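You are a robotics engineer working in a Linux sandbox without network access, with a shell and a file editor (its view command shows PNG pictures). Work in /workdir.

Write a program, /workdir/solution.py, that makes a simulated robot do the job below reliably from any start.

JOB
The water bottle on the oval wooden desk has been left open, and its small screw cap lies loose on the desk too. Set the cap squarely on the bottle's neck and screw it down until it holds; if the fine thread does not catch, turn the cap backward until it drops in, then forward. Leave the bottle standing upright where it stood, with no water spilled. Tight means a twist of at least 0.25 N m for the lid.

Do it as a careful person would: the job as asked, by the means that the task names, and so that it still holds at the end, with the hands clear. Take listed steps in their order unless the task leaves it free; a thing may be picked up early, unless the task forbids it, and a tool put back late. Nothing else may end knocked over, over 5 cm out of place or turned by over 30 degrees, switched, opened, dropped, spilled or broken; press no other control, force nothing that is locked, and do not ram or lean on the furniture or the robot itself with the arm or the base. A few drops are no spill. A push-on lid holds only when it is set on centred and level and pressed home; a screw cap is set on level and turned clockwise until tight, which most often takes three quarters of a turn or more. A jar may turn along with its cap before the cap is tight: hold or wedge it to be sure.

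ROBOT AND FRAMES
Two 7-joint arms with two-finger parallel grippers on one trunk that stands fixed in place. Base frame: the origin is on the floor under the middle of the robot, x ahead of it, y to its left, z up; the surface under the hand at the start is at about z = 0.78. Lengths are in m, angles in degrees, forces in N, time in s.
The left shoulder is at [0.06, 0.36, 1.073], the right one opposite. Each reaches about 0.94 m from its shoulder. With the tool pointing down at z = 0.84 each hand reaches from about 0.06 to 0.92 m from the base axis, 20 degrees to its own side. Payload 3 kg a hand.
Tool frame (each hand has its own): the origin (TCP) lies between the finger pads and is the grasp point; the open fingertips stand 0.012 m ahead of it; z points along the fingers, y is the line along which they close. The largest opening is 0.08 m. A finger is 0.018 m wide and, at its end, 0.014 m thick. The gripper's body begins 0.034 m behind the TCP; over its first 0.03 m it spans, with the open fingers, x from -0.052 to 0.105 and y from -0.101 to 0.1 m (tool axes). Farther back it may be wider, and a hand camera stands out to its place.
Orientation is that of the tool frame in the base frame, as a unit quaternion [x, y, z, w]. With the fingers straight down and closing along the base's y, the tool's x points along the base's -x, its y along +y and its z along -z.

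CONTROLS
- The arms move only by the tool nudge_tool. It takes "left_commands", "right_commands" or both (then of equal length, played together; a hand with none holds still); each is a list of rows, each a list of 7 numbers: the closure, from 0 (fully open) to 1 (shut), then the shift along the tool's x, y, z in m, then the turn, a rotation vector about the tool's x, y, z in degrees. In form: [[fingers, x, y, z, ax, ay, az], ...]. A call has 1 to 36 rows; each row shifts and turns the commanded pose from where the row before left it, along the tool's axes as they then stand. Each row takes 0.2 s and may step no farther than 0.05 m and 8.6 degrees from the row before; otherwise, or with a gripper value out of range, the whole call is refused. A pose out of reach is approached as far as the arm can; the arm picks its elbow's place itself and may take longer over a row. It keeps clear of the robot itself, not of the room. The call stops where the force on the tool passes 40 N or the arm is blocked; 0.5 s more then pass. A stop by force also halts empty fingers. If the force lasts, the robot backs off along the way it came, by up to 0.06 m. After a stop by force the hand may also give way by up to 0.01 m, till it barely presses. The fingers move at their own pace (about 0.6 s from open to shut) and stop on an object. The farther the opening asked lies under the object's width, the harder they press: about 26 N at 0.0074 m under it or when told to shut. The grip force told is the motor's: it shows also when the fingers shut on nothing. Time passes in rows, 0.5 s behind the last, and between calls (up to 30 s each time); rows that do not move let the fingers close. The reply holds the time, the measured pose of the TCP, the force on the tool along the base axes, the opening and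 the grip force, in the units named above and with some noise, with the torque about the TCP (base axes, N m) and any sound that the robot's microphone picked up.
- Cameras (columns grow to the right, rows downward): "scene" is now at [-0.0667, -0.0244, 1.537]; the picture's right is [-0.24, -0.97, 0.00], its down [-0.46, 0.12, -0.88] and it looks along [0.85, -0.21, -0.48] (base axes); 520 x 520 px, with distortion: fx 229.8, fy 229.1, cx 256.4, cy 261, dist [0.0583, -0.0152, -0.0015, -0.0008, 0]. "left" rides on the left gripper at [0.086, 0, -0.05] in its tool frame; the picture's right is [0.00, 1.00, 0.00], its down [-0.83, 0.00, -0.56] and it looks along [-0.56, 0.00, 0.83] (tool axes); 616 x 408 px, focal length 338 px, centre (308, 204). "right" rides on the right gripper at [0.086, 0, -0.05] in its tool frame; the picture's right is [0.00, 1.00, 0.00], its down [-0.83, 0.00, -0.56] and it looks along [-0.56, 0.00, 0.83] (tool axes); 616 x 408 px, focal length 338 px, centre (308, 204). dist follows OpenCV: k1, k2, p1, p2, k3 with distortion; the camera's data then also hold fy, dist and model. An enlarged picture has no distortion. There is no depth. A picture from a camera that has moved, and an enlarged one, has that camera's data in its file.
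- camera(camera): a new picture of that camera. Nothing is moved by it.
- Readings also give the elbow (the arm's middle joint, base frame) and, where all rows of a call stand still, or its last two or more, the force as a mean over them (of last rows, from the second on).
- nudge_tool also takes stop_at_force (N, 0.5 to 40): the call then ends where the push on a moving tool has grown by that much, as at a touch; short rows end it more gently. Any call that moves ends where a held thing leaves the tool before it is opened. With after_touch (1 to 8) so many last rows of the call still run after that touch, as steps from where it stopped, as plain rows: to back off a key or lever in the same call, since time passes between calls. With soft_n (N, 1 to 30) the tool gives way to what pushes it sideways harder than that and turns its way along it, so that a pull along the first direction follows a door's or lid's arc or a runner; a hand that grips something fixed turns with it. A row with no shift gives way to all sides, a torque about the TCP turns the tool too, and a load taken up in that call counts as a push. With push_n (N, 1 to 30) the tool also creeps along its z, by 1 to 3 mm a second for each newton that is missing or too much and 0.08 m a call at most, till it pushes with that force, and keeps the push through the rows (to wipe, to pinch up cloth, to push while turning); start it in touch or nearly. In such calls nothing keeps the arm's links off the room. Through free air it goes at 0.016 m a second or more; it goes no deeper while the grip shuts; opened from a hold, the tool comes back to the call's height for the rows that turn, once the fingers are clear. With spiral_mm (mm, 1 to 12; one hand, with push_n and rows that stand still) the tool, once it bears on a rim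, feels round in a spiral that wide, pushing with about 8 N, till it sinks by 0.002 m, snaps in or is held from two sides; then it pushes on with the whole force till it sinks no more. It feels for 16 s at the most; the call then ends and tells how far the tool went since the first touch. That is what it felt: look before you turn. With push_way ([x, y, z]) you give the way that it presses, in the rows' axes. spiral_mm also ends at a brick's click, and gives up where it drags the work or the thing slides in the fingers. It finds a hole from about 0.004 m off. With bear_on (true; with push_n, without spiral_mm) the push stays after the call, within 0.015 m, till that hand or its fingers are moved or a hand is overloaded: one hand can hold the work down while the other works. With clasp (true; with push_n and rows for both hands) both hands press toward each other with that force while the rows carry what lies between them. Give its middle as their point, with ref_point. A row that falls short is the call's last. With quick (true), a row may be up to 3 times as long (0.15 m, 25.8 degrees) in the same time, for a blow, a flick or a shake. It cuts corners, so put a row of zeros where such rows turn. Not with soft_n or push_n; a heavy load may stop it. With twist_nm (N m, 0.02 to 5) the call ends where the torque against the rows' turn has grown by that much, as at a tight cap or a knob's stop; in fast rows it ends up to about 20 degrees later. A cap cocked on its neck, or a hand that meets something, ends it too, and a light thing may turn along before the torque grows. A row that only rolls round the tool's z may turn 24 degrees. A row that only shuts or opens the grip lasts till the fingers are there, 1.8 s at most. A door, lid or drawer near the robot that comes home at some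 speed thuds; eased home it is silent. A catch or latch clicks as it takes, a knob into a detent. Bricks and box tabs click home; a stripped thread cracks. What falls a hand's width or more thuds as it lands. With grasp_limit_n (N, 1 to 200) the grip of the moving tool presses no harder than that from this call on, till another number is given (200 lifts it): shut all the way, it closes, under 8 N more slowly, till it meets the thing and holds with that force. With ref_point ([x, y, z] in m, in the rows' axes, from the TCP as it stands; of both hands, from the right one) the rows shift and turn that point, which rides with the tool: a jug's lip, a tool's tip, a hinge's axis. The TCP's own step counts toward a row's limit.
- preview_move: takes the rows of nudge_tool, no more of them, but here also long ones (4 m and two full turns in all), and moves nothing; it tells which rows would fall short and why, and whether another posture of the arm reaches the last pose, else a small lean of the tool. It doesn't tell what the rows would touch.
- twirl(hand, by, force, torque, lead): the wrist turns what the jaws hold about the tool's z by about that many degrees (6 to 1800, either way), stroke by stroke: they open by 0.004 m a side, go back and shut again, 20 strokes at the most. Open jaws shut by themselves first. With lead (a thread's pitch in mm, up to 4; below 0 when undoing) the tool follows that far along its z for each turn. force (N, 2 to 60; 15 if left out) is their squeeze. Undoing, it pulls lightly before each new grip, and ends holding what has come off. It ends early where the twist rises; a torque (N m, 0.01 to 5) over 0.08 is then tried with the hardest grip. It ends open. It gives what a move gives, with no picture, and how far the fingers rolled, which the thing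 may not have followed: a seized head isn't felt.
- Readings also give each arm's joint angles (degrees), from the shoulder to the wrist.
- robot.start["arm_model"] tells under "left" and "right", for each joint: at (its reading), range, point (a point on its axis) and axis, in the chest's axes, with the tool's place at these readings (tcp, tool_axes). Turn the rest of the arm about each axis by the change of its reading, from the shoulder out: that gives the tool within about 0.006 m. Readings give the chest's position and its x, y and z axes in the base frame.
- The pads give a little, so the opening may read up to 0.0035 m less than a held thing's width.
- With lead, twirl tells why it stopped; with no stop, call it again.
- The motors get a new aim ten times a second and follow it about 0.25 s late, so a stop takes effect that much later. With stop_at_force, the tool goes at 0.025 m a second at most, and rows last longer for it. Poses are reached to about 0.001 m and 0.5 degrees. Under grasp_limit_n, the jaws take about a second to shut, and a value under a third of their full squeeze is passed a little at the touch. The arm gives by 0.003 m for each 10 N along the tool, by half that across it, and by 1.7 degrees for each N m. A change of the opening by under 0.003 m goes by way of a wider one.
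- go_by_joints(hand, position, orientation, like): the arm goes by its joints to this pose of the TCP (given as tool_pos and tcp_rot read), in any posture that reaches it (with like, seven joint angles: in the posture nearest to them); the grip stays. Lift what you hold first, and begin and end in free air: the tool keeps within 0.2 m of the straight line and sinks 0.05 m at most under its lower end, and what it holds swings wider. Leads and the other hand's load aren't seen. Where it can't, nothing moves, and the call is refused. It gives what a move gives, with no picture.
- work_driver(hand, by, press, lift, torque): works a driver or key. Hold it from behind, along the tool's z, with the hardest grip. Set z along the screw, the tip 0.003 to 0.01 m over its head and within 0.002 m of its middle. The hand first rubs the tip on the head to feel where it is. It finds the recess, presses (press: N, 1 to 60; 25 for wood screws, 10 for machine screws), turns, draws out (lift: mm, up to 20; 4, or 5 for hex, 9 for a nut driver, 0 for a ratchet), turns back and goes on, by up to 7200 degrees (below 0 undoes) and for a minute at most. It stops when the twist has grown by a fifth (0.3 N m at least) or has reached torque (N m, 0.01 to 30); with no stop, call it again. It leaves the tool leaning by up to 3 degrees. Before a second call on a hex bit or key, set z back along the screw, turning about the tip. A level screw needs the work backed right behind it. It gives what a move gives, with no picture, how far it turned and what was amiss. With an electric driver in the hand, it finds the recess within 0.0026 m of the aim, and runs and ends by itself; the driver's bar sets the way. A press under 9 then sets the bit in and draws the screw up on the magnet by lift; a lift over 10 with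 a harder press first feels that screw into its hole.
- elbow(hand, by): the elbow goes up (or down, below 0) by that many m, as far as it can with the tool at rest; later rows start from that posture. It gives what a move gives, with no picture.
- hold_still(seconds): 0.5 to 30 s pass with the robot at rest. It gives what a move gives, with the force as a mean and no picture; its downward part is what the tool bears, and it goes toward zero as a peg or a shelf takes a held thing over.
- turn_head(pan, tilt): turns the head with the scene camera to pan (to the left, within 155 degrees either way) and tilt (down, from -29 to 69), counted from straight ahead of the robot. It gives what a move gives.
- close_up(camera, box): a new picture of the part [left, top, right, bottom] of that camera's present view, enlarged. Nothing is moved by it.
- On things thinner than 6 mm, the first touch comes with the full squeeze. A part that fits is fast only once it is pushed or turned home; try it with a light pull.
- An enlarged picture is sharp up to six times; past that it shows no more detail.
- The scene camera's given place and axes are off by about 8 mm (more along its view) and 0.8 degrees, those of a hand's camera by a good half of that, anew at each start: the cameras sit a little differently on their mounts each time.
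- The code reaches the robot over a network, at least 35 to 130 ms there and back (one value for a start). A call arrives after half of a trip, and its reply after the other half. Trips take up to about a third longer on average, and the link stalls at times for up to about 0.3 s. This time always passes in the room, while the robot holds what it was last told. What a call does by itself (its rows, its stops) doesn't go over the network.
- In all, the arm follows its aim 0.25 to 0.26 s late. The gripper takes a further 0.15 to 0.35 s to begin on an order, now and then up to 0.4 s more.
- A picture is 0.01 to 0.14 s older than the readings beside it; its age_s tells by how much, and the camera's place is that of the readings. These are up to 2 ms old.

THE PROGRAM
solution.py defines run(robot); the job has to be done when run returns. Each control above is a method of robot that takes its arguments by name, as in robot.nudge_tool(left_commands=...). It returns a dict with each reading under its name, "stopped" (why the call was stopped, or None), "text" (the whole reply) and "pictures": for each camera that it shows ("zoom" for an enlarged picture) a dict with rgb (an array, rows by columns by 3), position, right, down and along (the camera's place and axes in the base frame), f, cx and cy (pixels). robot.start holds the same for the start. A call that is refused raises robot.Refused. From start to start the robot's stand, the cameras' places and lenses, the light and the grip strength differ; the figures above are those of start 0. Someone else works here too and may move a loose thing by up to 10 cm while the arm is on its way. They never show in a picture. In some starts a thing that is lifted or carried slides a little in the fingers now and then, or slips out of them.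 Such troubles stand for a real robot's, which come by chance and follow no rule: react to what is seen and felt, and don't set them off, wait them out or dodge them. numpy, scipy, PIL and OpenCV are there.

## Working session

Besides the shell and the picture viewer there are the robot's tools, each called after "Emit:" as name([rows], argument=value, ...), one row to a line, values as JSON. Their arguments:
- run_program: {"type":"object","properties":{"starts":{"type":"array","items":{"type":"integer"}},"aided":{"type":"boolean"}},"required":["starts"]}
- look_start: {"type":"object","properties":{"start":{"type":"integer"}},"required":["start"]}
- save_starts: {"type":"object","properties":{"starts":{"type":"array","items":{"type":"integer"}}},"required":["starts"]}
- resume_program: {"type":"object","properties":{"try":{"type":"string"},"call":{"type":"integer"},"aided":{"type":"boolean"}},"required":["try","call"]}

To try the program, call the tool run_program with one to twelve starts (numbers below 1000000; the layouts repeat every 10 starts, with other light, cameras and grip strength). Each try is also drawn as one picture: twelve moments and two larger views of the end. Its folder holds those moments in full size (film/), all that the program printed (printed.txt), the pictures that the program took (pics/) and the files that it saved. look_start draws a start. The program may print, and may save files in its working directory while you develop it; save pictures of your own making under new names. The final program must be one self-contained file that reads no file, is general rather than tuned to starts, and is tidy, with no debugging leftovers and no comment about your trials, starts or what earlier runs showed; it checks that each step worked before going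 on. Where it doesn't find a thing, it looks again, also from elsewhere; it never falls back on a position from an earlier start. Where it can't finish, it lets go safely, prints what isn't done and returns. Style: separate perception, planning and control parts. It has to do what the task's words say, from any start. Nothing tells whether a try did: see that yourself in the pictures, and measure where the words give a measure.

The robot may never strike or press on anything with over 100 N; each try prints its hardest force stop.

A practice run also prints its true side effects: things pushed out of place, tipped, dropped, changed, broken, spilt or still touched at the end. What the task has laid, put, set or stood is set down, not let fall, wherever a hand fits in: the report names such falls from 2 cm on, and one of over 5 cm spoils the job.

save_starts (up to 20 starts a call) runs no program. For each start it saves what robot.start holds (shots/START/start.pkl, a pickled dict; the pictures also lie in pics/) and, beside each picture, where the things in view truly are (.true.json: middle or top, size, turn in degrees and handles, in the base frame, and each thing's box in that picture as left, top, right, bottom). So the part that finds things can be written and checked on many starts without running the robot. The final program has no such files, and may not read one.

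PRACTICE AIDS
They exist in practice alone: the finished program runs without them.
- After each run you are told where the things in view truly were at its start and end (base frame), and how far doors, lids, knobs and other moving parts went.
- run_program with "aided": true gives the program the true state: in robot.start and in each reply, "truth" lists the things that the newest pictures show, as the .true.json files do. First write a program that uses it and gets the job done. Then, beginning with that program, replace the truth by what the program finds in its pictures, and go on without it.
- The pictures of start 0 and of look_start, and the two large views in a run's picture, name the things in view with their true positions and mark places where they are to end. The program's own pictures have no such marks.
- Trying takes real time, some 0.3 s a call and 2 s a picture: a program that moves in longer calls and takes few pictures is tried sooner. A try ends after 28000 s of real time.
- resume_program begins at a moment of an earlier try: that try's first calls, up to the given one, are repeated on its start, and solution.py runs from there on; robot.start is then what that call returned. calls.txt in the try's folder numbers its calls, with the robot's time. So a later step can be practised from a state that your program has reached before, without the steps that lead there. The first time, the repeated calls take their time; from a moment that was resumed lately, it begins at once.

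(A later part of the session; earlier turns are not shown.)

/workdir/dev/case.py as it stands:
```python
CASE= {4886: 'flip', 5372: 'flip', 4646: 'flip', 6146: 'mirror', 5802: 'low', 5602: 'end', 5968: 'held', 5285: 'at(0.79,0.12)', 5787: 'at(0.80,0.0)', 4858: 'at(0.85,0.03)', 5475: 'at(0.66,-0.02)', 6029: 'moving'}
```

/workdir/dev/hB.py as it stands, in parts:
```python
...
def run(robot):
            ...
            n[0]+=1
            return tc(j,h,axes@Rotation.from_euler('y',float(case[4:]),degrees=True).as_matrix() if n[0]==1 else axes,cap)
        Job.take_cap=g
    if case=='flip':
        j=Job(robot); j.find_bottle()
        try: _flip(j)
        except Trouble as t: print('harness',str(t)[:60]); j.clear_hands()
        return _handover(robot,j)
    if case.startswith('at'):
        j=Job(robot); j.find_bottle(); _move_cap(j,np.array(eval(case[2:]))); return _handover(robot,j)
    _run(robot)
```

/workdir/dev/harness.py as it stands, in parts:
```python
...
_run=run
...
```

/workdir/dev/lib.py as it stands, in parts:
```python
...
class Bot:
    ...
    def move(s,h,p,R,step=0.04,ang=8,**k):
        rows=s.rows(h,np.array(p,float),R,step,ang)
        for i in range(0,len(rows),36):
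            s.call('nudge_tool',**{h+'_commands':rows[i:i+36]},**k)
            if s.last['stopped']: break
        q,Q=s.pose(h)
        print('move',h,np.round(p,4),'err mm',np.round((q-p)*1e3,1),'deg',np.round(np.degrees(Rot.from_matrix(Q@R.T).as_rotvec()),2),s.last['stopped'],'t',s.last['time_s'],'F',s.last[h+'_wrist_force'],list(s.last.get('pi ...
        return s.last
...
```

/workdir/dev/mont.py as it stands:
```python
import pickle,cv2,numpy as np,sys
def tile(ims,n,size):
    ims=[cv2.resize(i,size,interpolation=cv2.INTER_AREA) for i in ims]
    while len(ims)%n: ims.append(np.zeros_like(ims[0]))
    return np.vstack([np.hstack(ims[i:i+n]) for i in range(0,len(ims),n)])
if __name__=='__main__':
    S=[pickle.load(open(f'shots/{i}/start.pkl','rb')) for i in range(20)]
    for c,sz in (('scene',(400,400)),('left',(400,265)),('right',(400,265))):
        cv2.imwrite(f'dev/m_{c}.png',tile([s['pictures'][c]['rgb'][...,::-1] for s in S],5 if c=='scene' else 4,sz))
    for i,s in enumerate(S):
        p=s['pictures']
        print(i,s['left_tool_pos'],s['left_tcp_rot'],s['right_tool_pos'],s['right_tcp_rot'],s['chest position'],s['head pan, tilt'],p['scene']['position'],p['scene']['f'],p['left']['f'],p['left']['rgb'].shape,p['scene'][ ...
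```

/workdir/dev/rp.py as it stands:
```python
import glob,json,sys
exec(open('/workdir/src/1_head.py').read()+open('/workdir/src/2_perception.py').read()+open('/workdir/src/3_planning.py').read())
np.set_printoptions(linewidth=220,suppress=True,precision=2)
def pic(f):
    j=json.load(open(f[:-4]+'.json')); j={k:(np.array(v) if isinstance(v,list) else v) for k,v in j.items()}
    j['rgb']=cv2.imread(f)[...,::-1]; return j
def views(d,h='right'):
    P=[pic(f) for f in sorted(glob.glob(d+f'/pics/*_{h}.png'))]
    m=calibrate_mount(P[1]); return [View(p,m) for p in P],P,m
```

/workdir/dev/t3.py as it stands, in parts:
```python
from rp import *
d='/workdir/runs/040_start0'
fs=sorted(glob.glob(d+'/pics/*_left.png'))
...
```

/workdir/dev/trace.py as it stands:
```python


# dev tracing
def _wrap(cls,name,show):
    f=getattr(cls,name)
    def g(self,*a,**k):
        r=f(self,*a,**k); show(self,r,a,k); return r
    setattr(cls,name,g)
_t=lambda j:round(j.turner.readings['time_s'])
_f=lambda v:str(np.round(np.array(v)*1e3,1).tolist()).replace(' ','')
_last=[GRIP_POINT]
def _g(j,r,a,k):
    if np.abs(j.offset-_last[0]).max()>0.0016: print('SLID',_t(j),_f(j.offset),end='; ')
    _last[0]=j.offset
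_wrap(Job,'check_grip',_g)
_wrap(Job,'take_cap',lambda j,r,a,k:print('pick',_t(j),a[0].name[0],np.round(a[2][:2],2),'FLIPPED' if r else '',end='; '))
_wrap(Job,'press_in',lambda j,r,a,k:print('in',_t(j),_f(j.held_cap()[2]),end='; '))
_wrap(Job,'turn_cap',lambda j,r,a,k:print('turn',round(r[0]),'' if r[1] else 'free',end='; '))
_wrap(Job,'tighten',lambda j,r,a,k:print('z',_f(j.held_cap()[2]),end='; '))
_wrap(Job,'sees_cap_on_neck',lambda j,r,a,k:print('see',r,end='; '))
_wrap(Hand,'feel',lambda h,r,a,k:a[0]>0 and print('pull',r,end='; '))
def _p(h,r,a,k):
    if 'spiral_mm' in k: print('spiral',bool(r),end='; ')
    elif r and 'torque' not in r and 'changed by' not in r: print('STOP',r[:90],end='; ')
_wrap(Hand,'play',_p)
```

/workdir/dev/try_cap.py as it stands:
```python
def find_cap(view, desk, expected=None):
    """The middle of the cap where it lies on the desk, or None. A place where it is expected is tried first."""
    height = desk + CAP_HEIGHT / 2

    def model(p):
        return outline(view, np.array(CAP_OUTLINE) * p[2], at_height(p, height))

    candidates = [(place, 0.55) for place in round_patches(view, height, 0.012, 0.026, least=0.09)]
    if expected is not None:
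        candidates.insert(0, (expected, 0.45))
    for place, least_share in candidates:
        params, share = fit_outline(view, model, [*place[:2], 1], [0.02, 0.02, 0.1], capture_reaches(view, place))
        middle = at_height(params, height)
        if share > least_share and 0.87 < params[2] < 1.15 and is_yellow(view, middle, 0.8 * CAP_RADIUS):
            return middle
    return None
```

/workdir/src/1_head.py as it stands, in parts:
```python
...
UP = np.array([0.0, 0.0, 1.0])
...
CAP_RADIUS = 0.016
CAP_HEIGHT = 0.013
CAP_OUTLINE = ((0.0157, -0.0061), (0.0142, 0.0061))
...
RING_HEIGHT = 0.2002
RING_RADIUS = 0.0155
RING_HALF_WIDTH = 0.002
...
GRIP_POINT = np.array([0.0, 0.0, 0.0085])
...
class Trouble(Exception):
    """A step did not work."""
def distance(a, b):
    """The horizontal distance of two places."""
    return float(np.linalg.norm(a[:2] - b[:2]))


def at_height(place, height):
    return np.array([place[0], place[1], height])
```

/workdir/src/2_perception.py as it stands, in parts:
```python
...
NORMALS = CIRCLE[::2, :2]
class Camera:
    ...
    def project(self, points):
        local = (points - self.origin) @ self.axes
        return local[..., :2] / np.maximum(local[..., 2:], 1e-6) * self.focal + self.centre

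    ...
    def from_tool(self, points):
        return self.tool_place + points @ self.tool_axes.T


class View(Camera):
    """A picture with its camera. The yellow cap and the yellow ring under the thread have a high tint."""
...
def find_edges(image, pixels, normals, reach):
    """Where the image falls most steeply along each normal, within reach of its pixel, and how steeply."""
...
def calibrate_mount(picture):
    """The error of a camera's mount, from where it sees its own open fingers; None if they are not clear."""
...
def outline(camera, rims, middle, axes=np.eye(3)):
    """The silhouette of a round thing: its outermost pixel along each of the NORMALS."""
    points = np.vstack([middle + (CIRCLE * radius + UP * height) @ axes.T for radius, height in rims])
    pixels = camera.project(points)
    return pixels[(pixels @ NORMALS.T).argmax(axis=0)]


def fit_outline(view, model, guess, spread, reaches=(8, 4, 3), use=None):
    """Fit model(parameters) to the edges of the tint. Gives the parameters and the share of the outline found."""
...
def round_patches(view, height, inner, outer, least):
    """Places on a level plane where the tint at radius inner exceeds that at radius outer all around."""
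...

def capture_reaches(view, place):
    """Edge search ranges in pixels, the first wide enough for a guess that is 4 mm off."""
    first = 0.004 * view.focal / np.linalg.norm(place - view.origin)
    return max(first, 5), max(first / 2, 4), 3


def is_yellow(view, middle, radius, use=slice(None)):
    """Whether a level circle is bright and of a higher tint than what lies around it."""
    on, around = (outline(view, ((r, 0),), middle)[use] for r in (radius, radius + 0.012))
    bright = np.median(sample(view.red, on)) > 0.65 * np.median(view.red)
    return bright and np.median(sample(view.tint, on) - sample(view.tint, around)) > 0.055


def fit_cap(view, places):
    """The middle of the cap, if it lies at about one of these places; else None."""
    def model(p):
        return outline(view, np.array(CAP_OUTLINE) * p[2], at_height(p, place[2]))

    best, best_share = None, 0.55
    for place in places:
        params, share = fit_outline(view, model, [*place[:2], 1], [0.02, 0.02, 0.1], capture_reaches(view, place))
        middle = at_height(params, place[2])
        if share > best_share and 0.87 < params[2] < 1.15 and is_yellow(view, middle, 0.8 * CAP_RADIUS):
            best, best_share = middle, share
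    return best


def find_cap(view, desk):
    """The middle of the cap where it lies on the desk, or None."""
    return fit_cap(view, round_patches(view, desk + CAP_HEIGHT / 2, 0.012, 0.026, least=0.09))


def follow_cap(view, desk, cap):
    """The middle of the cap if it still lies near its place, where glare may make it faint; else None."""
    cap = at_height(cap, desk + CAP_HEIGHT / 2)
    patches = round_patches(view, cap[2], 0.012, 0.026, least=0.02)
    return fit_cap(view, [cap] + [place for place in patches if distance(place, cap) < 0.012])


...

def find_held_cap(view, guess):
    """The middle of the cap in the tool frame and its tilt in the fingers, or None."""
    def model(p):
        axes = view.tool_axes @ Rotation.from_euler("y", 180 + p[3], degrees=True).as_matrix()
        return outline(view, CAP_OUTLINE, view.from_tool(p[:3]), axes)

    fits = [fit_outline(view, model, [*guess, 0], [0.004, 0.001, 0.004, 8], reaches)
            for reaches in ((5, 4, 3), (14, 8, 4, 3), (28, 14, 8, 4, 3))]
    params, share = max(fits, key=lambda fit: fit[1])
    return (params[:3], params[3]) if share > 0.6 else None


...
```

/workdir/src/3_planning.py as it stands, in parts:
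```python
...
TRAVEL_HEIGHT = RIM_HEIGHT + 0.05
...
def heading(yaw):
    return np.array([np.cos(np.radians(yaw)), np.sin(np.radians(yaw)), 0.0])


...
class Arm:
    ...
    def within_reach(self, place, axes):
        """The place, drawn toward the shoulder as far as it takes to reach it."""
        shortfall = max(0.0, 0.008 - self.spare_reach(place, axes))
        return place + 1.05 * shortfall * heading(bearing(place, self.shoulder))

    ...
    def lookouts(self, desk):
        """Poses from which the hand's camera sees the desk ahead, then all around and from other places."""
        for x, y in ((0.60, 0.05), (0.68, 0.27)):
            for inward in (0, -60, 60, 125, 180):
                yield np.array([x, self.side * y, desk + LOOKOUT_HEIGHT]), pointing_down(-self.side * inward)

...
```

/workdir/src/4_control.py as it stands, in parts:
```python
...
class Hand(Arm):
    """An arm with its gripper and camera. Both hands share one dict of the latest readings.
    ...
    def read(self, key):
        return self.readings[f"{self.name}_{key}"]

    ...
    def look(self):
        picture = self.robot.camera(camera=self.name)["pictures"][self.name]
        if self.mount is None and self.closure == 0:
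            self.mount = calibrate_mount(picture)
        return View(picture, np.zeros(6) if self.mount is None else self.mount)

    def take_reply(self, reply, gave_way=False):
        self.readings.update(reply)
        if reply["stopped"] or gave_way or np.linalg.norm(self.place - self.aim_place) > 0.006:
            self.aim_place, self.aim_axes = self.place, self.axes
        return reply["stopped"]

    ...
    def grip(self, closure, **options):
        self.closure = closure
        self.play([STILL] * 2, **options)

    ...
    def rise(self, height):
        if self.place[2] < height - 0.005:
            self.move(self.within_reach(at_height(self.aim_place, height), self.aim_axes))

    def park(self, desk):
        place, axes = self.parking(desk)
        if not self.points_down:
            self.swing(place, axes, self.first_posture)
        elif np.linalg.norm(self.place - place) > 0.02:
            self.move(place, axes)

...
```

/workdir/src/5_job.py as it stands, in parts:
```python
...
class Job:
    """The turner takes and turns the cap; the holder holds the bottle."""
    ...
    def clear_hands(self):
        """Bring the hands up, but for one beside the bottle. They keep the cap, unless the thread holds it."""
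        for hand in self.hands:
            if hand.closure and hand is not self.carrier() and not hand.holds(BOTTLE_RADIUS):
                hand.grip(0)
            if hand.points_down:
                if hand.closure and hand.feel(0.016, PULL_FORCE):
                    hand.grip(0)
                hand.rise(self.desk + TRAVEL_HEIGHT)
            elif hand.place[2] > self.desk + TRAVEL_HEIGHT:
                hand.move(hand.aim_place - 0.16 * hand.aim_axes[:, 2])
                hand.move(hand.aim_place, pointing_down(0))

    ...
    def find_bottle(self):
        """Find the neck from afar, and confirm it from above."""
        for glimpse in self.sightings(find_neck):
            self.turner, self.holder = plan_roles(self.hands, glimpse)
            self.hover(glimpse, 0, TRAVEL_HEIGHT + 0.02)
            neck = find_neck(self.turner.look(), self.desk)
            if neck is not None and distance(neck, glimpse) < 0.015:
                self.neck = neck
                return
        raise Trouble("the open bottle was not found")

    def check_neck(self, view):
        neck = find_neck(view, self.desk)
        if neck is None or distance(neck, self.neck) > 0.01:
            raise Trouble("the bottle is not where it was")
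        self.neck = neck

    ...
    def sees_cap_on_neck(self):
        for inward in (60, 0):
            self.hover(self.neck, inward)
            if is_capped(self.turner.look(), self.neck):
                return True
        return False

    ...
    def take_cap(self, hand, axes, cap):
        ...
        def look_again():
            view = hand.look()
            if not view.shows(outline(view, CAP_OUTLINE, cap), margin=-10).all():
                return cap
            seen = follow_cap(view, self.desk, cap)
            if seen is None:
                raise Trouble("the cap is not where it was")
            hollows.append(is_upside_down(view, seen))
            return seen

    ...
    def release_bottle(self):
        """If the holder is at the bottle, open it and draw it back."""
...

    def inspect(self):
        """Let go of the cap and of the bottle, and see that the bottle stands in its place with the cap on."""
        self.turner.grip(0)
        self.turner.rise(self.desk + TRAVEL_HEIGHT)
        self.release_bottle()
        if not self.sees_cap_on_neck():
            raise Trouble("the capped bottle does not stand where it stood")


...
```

```bash
cd /workdir/dev; cat > t5.py <<'E'
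from rp import *
from mont import tile
ims=[]
for d,h,ns in (('039_start49','right',(36,42,44,47)),('040_start0','left',(35,37,264,266))):
    d='/workdir/runs/'+d
    fs=sorted(glob.glob(d+f'/pics/*_{h}.png'))
    m=calibrate_mount(pic(fs[1]))
    for n in ns:
        f=min(fs,key=lambda f:abs(int(f.split('/')[-1][:3])-n))
        p=pic(f); v=View(p,m); g,t=find_held_cap(v,GRIP_POINT)
        axes = v.tool_axes @ Rotation.from_euler("y", 180 + t, degrees=True).as_matrix()
        o=outline(v,CAP_OUTLINE,v.from_tool(g),axes)
        e,st=find_edges(v.tint,o,NORMALS,3)
        c=np.array([308,335]); x0,y0=c-70
        im=cv2.resize(p['rgb'][y0:y0+140,x0:x0+140,::-1],None,fx=3,fy=3,interpolation=cv2.INTER_CUBIC)
        for q,ee,s in zip(o,e,st):
            cv2.circle(im,tuple(np.round((q-[x0,y0]+0.5)*3).astype(int).tolist()),1,(255,255,0),-1)
            if s>0.012: cv2.circle(im,tuple(np.round((ee-[x0,y0]+0.5)*3).astype(int).tolist()),1,(255,0,255),-1)
        cv2.putText(im,f[-13:-4]+str(np.round(g*1000,1))+f' {t:.1f}',(3,15),0,0.5,(255,255,255),1)
        ims.append(im)
cv2.imwrite('v.png',tile(ims,4,(420,420)))
E
python3 t5.py; cat ../runs/039_start49/printed.txt
```

```text
pick 35 r [0.68 0.1 ] ; SLID 58 [-1.6,0.0,10.6]; in 66 996.4; turn 9 ; turn 254 ; z 988.3; see True; Done: the cap is screwed down with 0.39 N m, and the bottle stands in its place.
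```

View /workdir/dev/v.png

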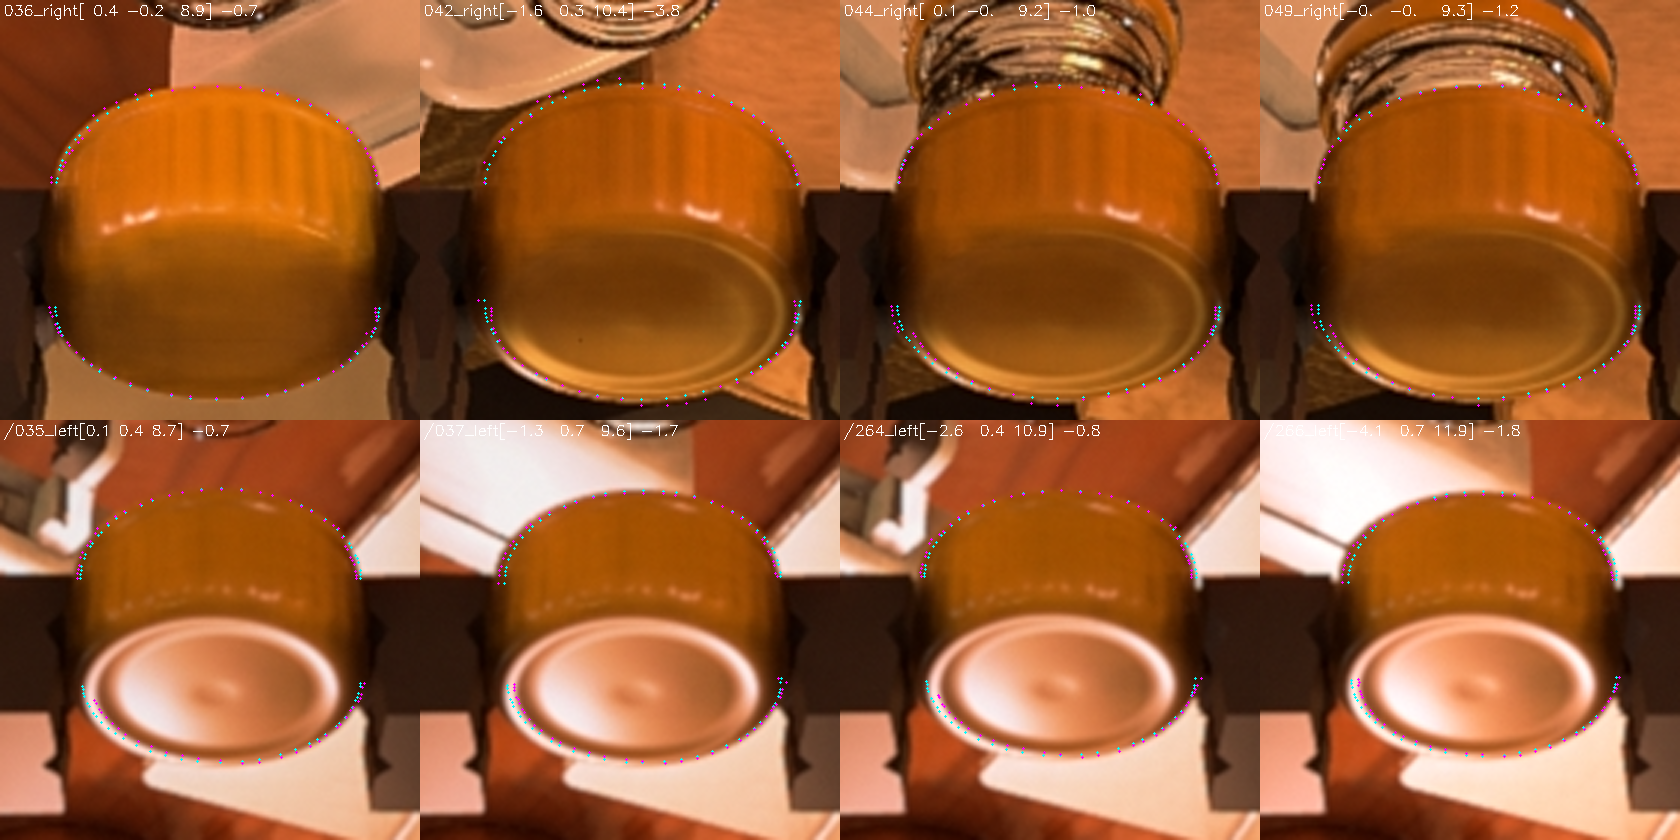

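```bash
cd /workdir; python3 - <<'E'
p='src/2_perception.py'
s=open(p).read()
old=s[s.index('def fit_cap(view, places):'):s.index('def find_held_cap(')]
new='''def find_cap(view, desk, expected=None):
    """The middle of the cap where it lies on the desk, or None."""
    height = desk + CAP_HEIGHT / 2

    def model(p):
        return outline(view, np.array(CAP_OUTLINE) * p[2], at_height(p, height))

    best, best_share = None, 0.55
    for place in likely_places(view, height, 0.012, 0.026, 0.09, expected):
        params, share = fit_outline(view, model, [*place[:2], 1], [0.02, 0.02, 0.1], capture_reaches(view, place))
        middle = at_height(params, height)
        if share > best_share and 0.87 < params[2] < 1.15 and is_yellow(view, middle, 0.8 * CAP_RADIUS):
            best, best_share = middle, share
    return best


def find_neck(view, desk, expected=None):
    """The middle of the ring on the bottle's neck, or None. Only its near half shows undistorted."""
    height = desk + RING_HEIGHT
    in_fingers = view.project(view.from_tool(GRIP_POINT))

    def model(p):
        return outline(view, ((p[2], -RING_HALF_WIDTH), (p[2], RING_HALF_WIDTH)), at_height(p, height))

    best, best_share = None, 0.65
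    for place in likely_places(view, height, 0.014, 0.023, 0.015, expected):
        pixel = view.project(place)
        if np.linalg.norm(pixel - in_fingers) < 0.17 * view.focal:
            continue
        down = view.project(place - 0.01 * UP) - pixel
        near_half = NORMALS @ down > -0.2 * np.linalg.norm(down)
        params, share = fit_outline(view, model, [*place[:2], RING_RADIUS], [0.02, 0.02, 0.002],
                                    capture_reaches(view, place), near_half)
        middle = at_height(params, height)
        if share > best_share and 0.92 < params[2] / RING_RADIUS < 1.2:
            if is_yellow(view, middle, 0.97 * RING_RADIUS, near_half):
                best, best_share = middle, share
    return best


'''
s=s.replace(old,new)
s=s.replace('''def capture_reaches(''','''def likely_places(view, height, inner, outer, least, expected):
    """Where to try a fit: at the round patches or, given an expected place, there and at faint patches near it."""
    if expected is None:
        return round_patches(view, height, inner, outer, least)
    faint = round_patches(view, height, inner, outer, least / 4)
    return [at_height(expected, height)] + [place for place in faint if distance(place, expected) < 0.012]


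def capture_reaches(''')
open(p,'w').write(s)
p='src/5_job.py'
s=open(p).read()
s=s.replace("follow_cap(view, self.desk, cap)","find_cap(view, self.desk, cap)")
s=s.replace('''            neck = find_neck(self.turner.look(), self.desk)
            if neck is not None and distance(neck, glimpse) < 0.015:
''','''            neck = find_neck(self.turner.look(), self.desk, glimpse)
            if neck is not None:
''')
s=s.replace('''        neck = find_neck(view, self.desk)
        if neck is None or distance(neck, self.neck) > 0.01:
''','''        neck = find_neck(view, self.desk, self.neck)
        if neck is None:
''')
open(p,'w').write(s)
E
cd dev; cat > t6.py <<'E'
from rp import *
import multiprocessing as mp
B={0:(.71,-.05),3:(.71,-.05),6:(.71,-.05),9:(.71,-.05),1:(.76,-.1),4:(.76,-.1),7:(.76,-.1),2:(.71,-.1),5:(.71,-.1),8:(.71,-.1)}
def do(a):
    d,h=a; out=[]
    s=int(d.split('start')[1]); b=np.array([*B[s%10],0.9802]); c=b+[-0.03,0.15,0]; c[2]=0.7865
    rng=np.random.default_rng(s)
    fs=sorted(glob.glob(d+f'/pics/*_{h}.png'))
    m=calibrate_mount(pic(fs[1]))
    for f in fs[1:-1][:16]:
        v=View(pic(f),m); n=int(f.split('/')[-1][:3])
        if v.tool_place[2]>1.03 and distance(v.tool_place,b)<0.03: kind,find,t='neck',find_neck,b
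        elif distance(v.tool_place,c)<0.03: kind,find,t='cap',find_cap,c
        else: continue
        r0=find(v,0.78,t)
        out.append((kind,0,None if r0 is None else distance(r0,t),d[-11:],n))
        if r0 is None: continue
        for off in (0.003,0.006,0.01,0.015,0.02,0.03,0.05):
            e=r0+off*heading(rng.uniform(0,360)); r=find(v,0.78,e)
            out.append((kind,off,None if r is None else distance(r,r0),d[-11:],n))
    return out
if __name__=='__main__':
    with mp.Pool(2) as p: R=sum(p.map(do,[('/workdir/runs/040_start0','left')]+[(d,'right') for d in sorted(glob.glob('/workdir/runs/03[79]*'))]),[])
    for kind in ('neck','cap'):
        for off in (0,0.003,0.006,0.01,0.015,0.02,0.03,0.05):
            r=[x for x in R if x[0]==kind and x[1]==off]; e=np.array([x[2] for x in r if x[2] is not None])*1000
            print(kind,off,len(r),'none',len(r)-len(e),'>1mm',(e>1).sum(),'>2mm',(e>2).sum(),'>4mm',(e>4).sum(),'max',e.max() if len(e) else None,[x[3:] for x in r if x[2] is None][:4] if off==0 else '')
E
time python3 t6.py
```

```text
neck 0 151 none 0 >1mm 26 >2mm 2 >4mm 0 max 3.320965411388885 []
neck 0.003 151 none 0 >1mm 0 >2mm 0 >4mm 0 max 0.3022060558489618 
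neck 0.006 151 none 0 >1mm 0 >2mm 0 >4mm 0 max 0.9044705131315488 
neck 0.01 151 none 23 >1mm 0 >2mm 0 >4mm 0 max 0.9906544829739747 
neck 0.015 151 none 150 >1mm 0 >2mm 0 >4mm 0 max 0.012706818142450135 
neck 0.02 151 none 151 >1mm 0 >2mm 0 >4mm 0 max None 
neck 0.03 151 none 151 >1mm 0 >2mm 0 >4mm 0 max None 
neck 0.05 151 none 151 >1mm 0 >2mm 0 >4mm 0 max None 
cap 0 101 none 0 >1mm 32 >2mm 11 >4mm 2 max 4.393723523733787 []
cap 0.003 101 none 0 >1mm 0 >2mm 0 >4mm 0 max 0.06519264790649501 
cap 0.006 101 none 0 >1mm 0 >2mm 0 >4mm 0 max 0.4839331904290098 
cap 0.01 101 none 0 >1mm 7 >2mm 0 >4mm 0 max 1.6257756601267468 
cap 0.015 101 none 73 >1mm 19 >2mm 8 >4mm 1 max 4.198688576734209 
cap 0.02 101 none 100 >1mm 1 >2mm 0 >4mm 0 max 1.1152560663535682 
cap 0.03 101 none 101 >1mm 0 >2mm 0 >4mm 0 max None 
cap 0.05 101 none 101 >1mm 0 >2mm 0 >4mm 0 max None 
real	4m58.214s
user	8m52.339s
sys	0m43.766s
```

```bash
cd /workdir; grep -n "likely_places\|find_neck(\|find_cap(" src/*.py; cat dev/build.sh dev/key.py dev/harness.py
```

```text
src/2_perception.py:151:def likely_places(view, height, inner, outer, least, expected):
src/2_perception.py:172:def find_cap(view, desk, expected=None):
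src/2_perception.py:180:    for place in likely_places(view, height, 0.012, 0.026, 0.09, expected):
src/2_perception.py:188:def find_neck(view, desk, expected=None):
src/2_perception.py:197:    for place in likely_places(view, height, 0.014, 0.023, 0.015, expected):
src/5_job.py:90:            neck = find_neck(self.turner.look(), self.desk, glimpse)
src/5_job.py:97:        neck = find_neck(view, self.desk, self.neck)
src/5_job.py:149:            seen = find_cap(view, self.desk, cap)
cd /workdir; cat src/[1-5]_*.py "$@" > solution.py; python3 -c "import ast;ast.parse(open('solution.py').read())"; wc -l solution.py
import pickle,sys
def keys(d):
    return {round(pickle.load(open(f'/workdir/shots/{s}/start.pkl','rb'))['right_tool_pos'][0]*1e4):v for s,v in d.items()}
if __name__=='__main__': print('CASE=',keys(eval(sys.argv[1])))


# dev harness
_run=run
class _Proxy:
    def __init__(s,robot,start): s._r=robot; s.start=start
    def __getattr__(s,n): return getattr(s._r,n)
def _move_cap(j,dest):
    global plan_relay
    cap=next(j.sightings(find_cap)); dest=at_height(dest,cap[2])
    best=None
    for lean in (0,10,-10,20,-18,30):
        for h in j.hands:
            y0,y1=h.plan_yaw(cap,lean,j.neck),h.plan_yaw(dest,lean,j.neck)
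            if best is None and y0 is not None and y1 is not None: best=h,y0,y1,lean
    h,y0,y1,lean=best
    j.pick=cap,lean; j.take_cap(h,pointing_down(y0,lean),cap)
    old=plan_relay; plan_relay=lambda *a:(dest,y1); j.put_cap_down(); plan_relay=old
def _flip(j):
    cap=next(j.sightings(find_cap)); h,yaw,lean=plan_pick((j.turner,j.holder),cap,j.neck)
    j.pick=cap,lean; j.take_cap(h,pointing_down(yaw,lean),cap); j.turn_cap_over(h); print('carrier',j.carrier() and j.carrier().name,end='; '); j.put_cap_down()
def _handover(robot,j):
    for h in j.hands: h.park(j.desk)
    print('\n== real run at',j.turner.readings['time_s'])
    _run(_Proxy(robot,dict(j.turner.readings)))
```

```bash
cd /workdir; python3 - <<'E'
p='src/4_control.py'
s=open(p).read()
s=s.replace('''    def park(self, desk):''','''    def lift_elbow(self):
        """Over many moves the elbow wanders down, into a posture that reaches less."""
        self.take_reply(self.robot.elbow(hand=self.name, by=0.3))

    def park(self, desk):''')
open(p,'w').write(s)
p='src/5_job.py'
s=open(p).read()
s=s.replace('''                hand.rise(self.desk + TRAVEL_HEIGHT)
            elif hand.place[2]''','''                hand.rise(self.desk + TRAVEL_HEIGHT)
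                hand.lift_elbow()
            elif hand.place[2]''')
open(p,'w').write(s)
E
cat > dev/hC.py <<'E'
def run(robot):
    global HOLD_SLANT
    order,HOLD_SLANT=CASE[round(robot.start['right_tool_pos'][0]*1e4)]; print('case',order,HOLD_SLANT)
    def le(self):
        a=np.array(self.read('elbow')),np.array(self.read('joint angles')),self.readings['time_s']
        r=self.robot.elbow(hand=self.name,by=0.3); self.take_reply(r)
        if order=='A': print('elbow',np.round(self.read('elbow')-a[0],2),np.round(self.read('joint angles')-a[1]),round(r['time_s']-a[2],1),r['stopped'])
    Hand.lift_elbow=le
    if order=='B':
        def inspect(j):
            F=lambda h:np.round(h.read('wrist_force'),1).tolist()
            j.holder.grip(0); print('open',F(j.turner),F(j.holder),end='; ')
            j.release_bottle(); print('back',F(j.turner),end='; ')
            j.turner.grip(0); j.turner.rise(j.desk+TRAVEL_HEIGHT); j.sees_cap_on_neck()
        Job.inspect=inspect
    _run(robot)
E
python3 dev/key.py "{0:('A',37),1:('A',37),2:('A',37),3:('A',37),4:('B',37),5:('B',37),6:('B',37),7:('B',37),8:('B',37),9:('B',37),10:('B',37),11:('B',37)}" > dev/case.py; sh dev/build.sh dev/trace.py dev/harness.py dev/hC.py dev/case.py
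```

```text
993 solution.py
```

Emit:
run_program(starts=[0,1,2,3,4,5,6,7,8,9,10,11])

```text
start 0: the program ran to its end; ended at 114 s after 68 calls; force stops 0; side effects: none; picture: runs/041_start0/film.png
truly, at the start (base frame, m): water bottle middle [0.71, -0.05, 0.886], turned 0.0 degrees
truly, at the end (base frame, m): water bottle middle [0.715, -0.042, 0.886], turned 6.0 degrees; lid middle [0.715, -0.042, 0.99], turned -46.0 degrees; desk drawer middle [0.695, -0.191, 0.661], slid to 0.0 (shut 0.0, open 0.3)
truly, parts that move: desk drawer slides from 0 (shut) to 300 (open) mm: 0 at the start, 0 to 0 on the way, 0 at the end; laptop lid turns from 0 (shut) to 125 (open) degrees: -0 at the start, -0 to -0 on the way, -0 at the end
case A 37
elbow [0. 0. 0.] [0. 0. 0. 0. 0. 0. 0.] 0.9 None
elbow [0. 0. 0.] [0. 0. 0. 0. 0. 0. 0.] 0.8 None
pick 38 r [0.68 0.1 ] ; spiral True; in 73 993.2; turn 3 ; turn 253 ; z 987.3; see True; Done: the cap is screwed down with 0.45 N m, and the bottle stands in its place.

start 1: the program ran to its end; ended at 113 s after 65 calls; force stops 0; side effects: none; picture: runs/041_start1/film.png
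truly, at the start (base frame, m): water bottle middle [0.76, -0.1, 0.886], turned 0.0 degrees; lid middle [0.73, 0.05, 0.786], turned 0.0 degrees
truly, at the end (base frame, m): water bottle middle [0.759, -0.099, 0.886], turned 5.0 degrees; lid middle [0.759, -0.099, 0.99], turned -37.0 degrees; desk drawer middle [0.745, -0.241, 0.661], slid to 0.0 (shut 0.0, open 0.3)
truly, parts that move: desk drawer slides from 0 (shut) to 300 (open) mm: 0 at the start, 0 to 0 on the way, 0 at the end; laptop lid turns from 0 (shut) to 125 (open) degrees: -0 at the start, -0 to -0 on the way, -0 at the end
case A 37
elbow [0. 0. 0.] [0. 0. 0. 0. 0. 0. 0.] 1.4 None
elbow [0. 0. 0.] [0. 0. 0. 0. 0. 0. 0.] 0.9 None
pick 39 r [0.73 0.05] ; in 73 993.3; turn 4 ; turn 254 ; z 987.9; see True; Done: the cap is screwed down with 0.41 N m, and the bottle stands in its place.

start 2: the program ran to its end; ended at 113 s after 65 calls; force stops 0; side effects: none; picture: runs/041_start2/film.png
truly, at the start (base frame, m): water bottle middle [0.71, -0.1, 0.886], turned 0.0 degrees; lid middle [0.68, 0.05, 0.786], turned 0.0 degrees
truly, at the end (base frame, m): water bottle middle [0.711, -0.1, 0.886], turned 2.0 degrees; lid middle [0.711, -0.1, 0.99], turned -49.0 degrees; desk drawer middle [0.695, -0.241, 0.661], slid to 0.0 (shut 0.0, open 0.3)
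truly, parts that move: desk drawer slides from 0 (shut) to 300 (open) mm: 0 at the start, 0 to 0 on the way, 0 at the end; laptop lid turns from 0 (shut) to 125 (open) degrees: -0 at the start, -0 to -0 on the way, -0 at the end
case A 37
elbow [0. 0. 0.] [0. 0. 0. 0. 0. 0. 0.] 0.9 None
elbow [0. 0. 0.] [0. 0. 0. 0. 0. 0. 0.] 1.0 None
pick 39 r [0.68 0.05] ; in 72 993.5; turn 4 ; turn 254 ; z 989.0; see True; Done: the cap is screwed down with 0.41 N m, and the bottle stands in its place.

start 3: the program ran to its end; ended at 122 s after 66 calls; force stops 0; side effects: none; picture: runs/041_start3/film.png
truly, at the start (base frame, m): water bottle middle [0.71, -0.05, 0.886], turned 0.0 degrees; lid middle [0.68, 0.1, 0.786], turned 0.0 degrees
truly, at the end (base frame, m): water bottle middle [0.712, -0.04, 0.886], turned 6.0 degrees; lid middle [0.712, -0.04, 0.99], turned -42.0 degrees; desk drawer middle [0.695, -0.191, 0.661], slid to 0.0 (shut 0.0, open 0.3)
truly, parts that move: desk drawer slides from 0 (shut) to 300 (open) mm: 0 at the start, 0 to 0 on the way, 0 at the end; laptop lid turns from 0 (shut) to 125 (open) degrees: -0 at the start, -0 to -0 on the way, -0 at the end
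case A 37
elbow [0. 0. 0.] [0. 0. 0. 0. 0. 0. 0.] 0.9 None
elbow [0. 0. 0.] [0. 0. 0. 0. 0. 0. 0.] 1.0 None
pick 44 r [0.68 0.1 ] ; in 78 992.7; turn 4 ; turn 253 ; z 987.9; see True; Done: the cap is screwed down with 0.38 N m, and the bottle stands in its place.

start 4: the program ran to its end; ended at 115 s after 67 calls; force stops 0; side effects: none; picture: runs/041_start4/film.png
truly, at the start (base frame, m): water bottle middle [0.76, -0.1, 0.886], turned 0.0 degrees
truly, at the end (base frame, m): water bottle middle [0.76, -0.1, 0.886], turned 3.0 degrees; lid middle [0.76, -0.1, 0.99], turned -38.0 degrees; desk drawer middle [0.745, -0.241, 0.661], slid to 0.0 (shut 0.0, open 0.3)
truly, parts that move: desk drawer slides from 0 (shut) to 300 (open) mm: 0 at the start, 0 to 0 on the way, 0 at the end; laptop lid turns from 0 (shut) to 125 (open) degrees: -0 at the start, -0 to -0 on the way, -0 at the end
case B 37
pick 39 r [0.73 0.05] ; spiral True; in 75 992.9; turn 3 ; turn 252 ; z 987.8; open [0.3, 0.0, -0.1] [1.2, -0.4, 0.1]; back [-0.7, 0.2, -0.5]; see True; Done: the cap is screwed down with 0.38 N m, and the bottle stands in its place.

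start 5: the program ran to its end; ended at 118 s after 68 calls; force stops 0; side effects: none; picture: runs/041_start5/film.png
truly, at the start (base frame, m): water bottle middle [0.71, -0.1, 0.886], turned 0.0 degrees; lid middle [0.68, 0.05, 0.786], turned 0.0 degrees
truly, at the end (base frame, m): water bottle middle [0.71, -0.1, 0.886], turned 0.0 degrees; lid middle [0.71, -0.1, 0.99], turned -50.0 degrees; desk drawer middle [0.695, -0.241, 0.661], slid to 0.0 (shut 0.0, open 0.3)
truly, parts that move: desk drawer slides from 0 (shut) to 300 (open) mm: 0 at the start, 0 to 0 on the way, 0 at the end; laptop lid turns from 0 (shut) to 125 (open) degrees: -0 at the start, -0 to -0 on the way, -0 at the end
case B 37
pick 39 r [0.68 0.05] ; spiral True; in 76 993.2; turn 3 ; turn 253 ; z 989.4; open [-0.4, -0.9, 0.4] [-0.1, 1.0, 0.1]; back [-0.5, -0.2, -0.2]; see True; Done: the cap is screwed down with 0.41 N m, and the bottle stands in its place.

start 6: the program ran to its end; ended at 114 s after 64 calls; force stops 0; side effects: none; picture: runs/041_start6/film.png
truly, at the start (base frame, m): water bottle middle [0.71, -0.05, 0.886], turned 0.0 degrees
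truly, at the end (base frame, m): water bottle middle [0.71, -0.05, 0.886], turned 3.0 degrees; lid middle [0.71, -0.05, 0.99], turned -45.0 degrees; desk drawer middle [0.695, -0.191, 0.661], slid to 0.0 (shut 0.0, open 0.3)
truly, parts that move: desk drawer slides from 0 (shut) to 300 (open) mm: 0 at the start, 0 to 0 on the way, 0 at the end; laptop lid turns from 0 (shut) to 125 (open) degrees: -0 at the start, -0 to -0 on the way, -0 at the end
case B 37
pick 39 r [0.68 0.1 ] ; in 74 993.4; turn 3 ; turn 253 ; z 988.2; open [-1.7, 0.2, 0.7] [-0.4, 0.1, 0.4]; back [-0.5, -0.7, 0.3]; see True; Done: the cap is screwed down with 0.40 N m, and the bottle stands in its place.

start 7: the program ran to its end; ended at 116 s after 67 calls; force stops 0; side effects: none; picture: runs/041_start7/film.png
truly, at the start (base frame, m): water bottle middle [0.76, -0.1, 0.886], turned 0.0 degrees; lid middle [0.73, 0.05, 0.786], turned 0.0 degrees
truly, at the end (base frame, m): water bottle middle [0.761, -0.1, 0.886], turned 2.0 degrees; lid middle [0.761, -0.1, 0.99], turned -46.0 degrees; desk drawer middle [0.745, -0.241, 0.661], slid to 0.0 (shut 0.0, open 0.3)
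truly, parts that move: desk drawer slides from 0 (shut) to 300 (open) mm: 0 at the start, 0 to 0 on the way, 0 at the end; laptop lid turns from 0 (shut) to 125 (open) degrees: -0 at the start, -0 to -0 on the way, -0 at the end
case B 37
pick 40 r [0.73 0.05] ; spiral True; in 75 993.1; turn 3 ; turn 253 ; z 988.0; open [0.6, 1.2, -0.3] [-0.2, -0.2, -0.1]; back [-0.1, 0.7, 0.4]; see True; Done: the cap is screwed down with 0.39 N m, and the bottle stands in its place.

start 8: the program ran to its end; ended at 119 s after 69 calls; force stops 0; side effects: none; picture: runs/041_start8/film.png
truly, at the start (base frame, m): water bottle middle [0.71, -0.1, 0.886], turned 0.0 degrees; lid middle [0.68, 0.05, 0.786], turned 0.0 degrees
truly, at the end (base frame, m): water bottle middle [0.71, -0.101, 0.886], turned 0.0 degrees; lid middle [0.71, -0.101, 0.99], turned -58.0 degrees; desk drawer middle [0.695, -0.241, 0.661], slid to 0.0 (shut 0.0, open 0.3)
truly, parts that move: desk drawer slides from 0 (shut) to 300 (open) mm: 0 at the start, 0 to 0 on the way, 0 at the end; laptop lid turns from 0 (shut) to 125 (open) degrees: -0 at the start, -0 to -0 on the way, -0 at the end
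case B 37
pick 40 r [0.68 0.05] ; in 74 992.7; turn 3 ; turn 254 ; z 988.8; open [0.7, 0.1, 0.1] [-0.6, 0.3, -0.8]; back [-0.4, -0.4, 0.5]; see True; Done: the cap is screwed down with 0.45 N m, and the bottle stands in its place.

start 9: the program ran to its end; ended at 120 s after 69 calls; force stops 0; side effects: none; picture: runs/041_start9/film.png
truly, at the start (base frame, m): water bottle middle [0.71, -0.05, 0.886], turned 0.0 degrees; lid middle [0.68, 0.1, 0.786], turned 0.0 degrees
truly, at the end (base frame, m): water bottle middle [0.711, -0.049, 0.886], turned 2.0 degrees; lid middle [0.711, -0.049, 0.99], turned -49.0 degrees; desk drawer middle [0.695, -0.191, 0.661], slid to 0.0 (shut 0.0, open 0.3)
truly, parts that move: desk drawer slides from 0 (shut) to 300 (open) mm: 0 at the start, 0 to 0 on the way, 0 at the end; laptop lid turns from 0 (shut) to 125 (open) degrees: -0 at the start, -0 to -0 on the way, -0 at the end
case B 37
pick 39 r [0.68 0.1 ] ; spiral True; in 78 993.1; turn 4 ; turn 253 ; z 987.4; open [-0.8, -1.2, 0.3] [-0.4, 0.4, 0.0]; back [0.9, 0.9, 0.7]; see True; Done: the cap is screwed down with 0.39 N m, and the bottle stands in its place.

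start 10: the program ran to its end; ended at 113 s after 65 calls; force stops 0; side effects: none; picture: runs/041_start10/film.png
truly, at the start (base frame, m): water bottle middle [0.71, -0.05, 0.886], turned 0.0 degrees
truly, at the end (base frame, m): water bottle middle [0.71, -0.051, 0.886], turned 3.0 degrees; lid middle [0.71, -0.051, 0.99], turned -52.0 degrees; desk drawer middle [0.695, -0.191, 0.661], slid to 0.0 (shut 0.0, open 0.3)
truly, parts that move: desk drawer slides from 0 (shut) to 300 (open) mm: 0 at the start, 0 to 0 on the way, 0 at the end; laptop lid turns from 0 (shut) to 125 (open) degrees: -0 at the start, -0 to -0 on the way, -0 at the end
case B 37
pick 39 r [0.68 0.1 ] ; in 72 993.2; turn 4 ; turn 252 ; z 988.2; open [1.5, -0.4, 0.4] [0.0, -0.3, 0.0]; back [1.7, -0.8, 0.1]; see True; Done: the cap is screwed down with 0.41 N m, and the bottle stands in its place.

start 11: the program ran to its end; ended at 119 s after 68 calls; force stops 0; side effects: none; picture: runs/041_start11/film.png
truly, at the start (base frame, m): water bottle middle [0.76, -0.1, 0.886], turned 0.0 degrees; lid middle [0.73, 0.05, 0.786], turned 0.0 degrees
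truly, at the end (base frame, m): water bottle middle [0.761, -0.101, 0.886], turned 2.0 degrees; lid middle [0.761, -0.101, 0.99], turned -48.0 degrees; desk drawer middle [0.745, -0.241, 0.661], slid to 0.0 (shut 0.0, open 0.3)
truly, parts that move: desk drawer slides from 0 (shut) to 300 (open) mm: 0 at the start, 0 to 0 on the way, 0 at the end; laptop lid turns from 0 (shut) to 125 (open) degrees: -0 at the start, -0 to -0 on the way, -0 at the end
case B 37
pick 38 r [0.73 0.05] ; spiral True; in 76 993.6; turn 3 ; turn 252 ; z 989.6; open [0.6, 0.2, -0.8] [1.1, -0.4, 0.1]; back [-0.8, 0.2, -0.3]; see True; Done: the cap is screwed down with 0.42 N m, and the bottle stands in its place.
```

```bash
cd /workdir; python3 - <<'E'
p='src/5_job.py'
s=open(p).read()
old=s[s.index('    def inspect(self):'):s.index('        if not self.sees_cap_on_neck():\n            raise Trouble("the capped')]
new='''    def inspect(self):
        """Let go of the bottle while the turner steadies it, then of the cap, and see that both are in place."""
        self.release_bottle()
        self.turner.grip(0)
        self.turner.rise(self.desk + TRAVEL_HEIGHT)
'''
open(p,'w').write(s.replace(old,new))
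E
for r in 039 040 041; do echo $r; grep -ho "spiral [A-Za-z]*; in [0-9]* [0-9.]*\|; in [0-9]* [0-9.]*" runs/${r}_*/printed.txt | tr '\n' '|'; echo; done; for d in runs/037*; do echo -n "$(wc -l < $d/calls.txt) "; done; echo; cat runs/041_start0/calls.txt | sed -n 34,50p | tr '\n' ';'; ls runs/041_start0/pics | grep png | tr '\n' ' '
```

```text
039
; in 69 993.2|; in 66 996.4|; in 69 993.1|spiral True; in 72 993.4|; in 69 993.4|spiral True; in 74 993.0|; in 70 992.7|spiral True; in 74 993.6|spiral False; in 84 993.6|; in 71 992.9|; in 70 993.2|; in 69 993.4|
040
; in 490 992.8|spiral True; in 72 993.4|; in 141 990.3|; in 275 996.4|; in 276 993.4|spiral True; in 200 993.6|spiral True; in 173 993.4|spiral True; in 210 992.0|; in 90 993.4|; in 175 993.3|
041
spiral True; in 73 993.2|; in 73 993.3|; in 72 993.2|spiral True; in 76 993.6|; in 72 993.5|; in 78 992.7|spiral True; in 75 992.9|spiral True; in 76 993.2|; in 74 993.4|spiral True; in 75 993.1|; in 74 992.7|spiral True; in 78 993.1|
64 62 64 61 64 62 64 63 62 61 62 64 
34 62.4 s nudge_tool;35 62.5 s camera;36 65.1 s nudge_tool;37 65.2 s camera;38 66.7 s nudge_tool;39 69.1 s nudge_tool;40 70.6 s nudge_tool;41 70.7 s camera;42 72.9 s nudge_tool;43 73.0 s camera;44 74.2 s nudge_tool;45 80.0 s nudge_tool;46 81.3 s nudge_tool;47 82.5 s nudge_tool;48 86.3 s nudge_tool;49 90.0 s nudge_tool;50 91.4 s nudge_tool;000_left.png 000_right.png 000_scene.png 006_right.png 008_right.png 010_right.png 014_right.png 017_right.png 019_right.png 024_right.png 031_right.png 033_right.png 036_right.png 038_right.png 044_right.png 046_right.png 051_right.png 053_right.png 085_right.png 
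```

```bash
cd /workdir; python3 - <<'E'
p='dev/hB.py'
s=open(p).read()
s=s.replace("    if case.startswith('at'):",'''    if case=='loop':
        tc=Job.take_cap; n=[0]
        def g(j,h,axes,cap):
            n[0]+=1
            if n[0]<=6:
                h.move(h.within_reach(at_height(cap,1.045),axes),axes); j.turner.park(j.desk); j.holder.move(*next(j.holder.lookouts(j.desk))); raise Trouble('t')
            return tc(j,h,axes,cap)
        Job.take_cap=g
        le=Hand.lift_elbow
        def l(h):
            a=h.read('elbow')[2]; le(h); print(h.name[0],round(a,2),round(h.read('elbow')[2],2),round(h.read('joint angles')[2]),end=' ')
        Hand.lift_elbow=l
    if case.startswith('at'):''')
open(p,'w').write(s)
E
python3 dev/key.py "{0:'mirror',1:'loop',15:'flip',16:'at(0.79,0.12)',7:'at(0.80,0.0)',2:'mirror',3:'at(0.62,0.16)',4:'at(0.68,-0.02)',5:'at(0.60,0.0)',6:'at(0.68,0.2)',8:'at(0.77,0.07)',9:'end'}" > dev/case.py; sh dev/build.sh dev/trace.py dev/harness.py dev/hB.py dev/case.py
```

```text
1039 solution.py
```

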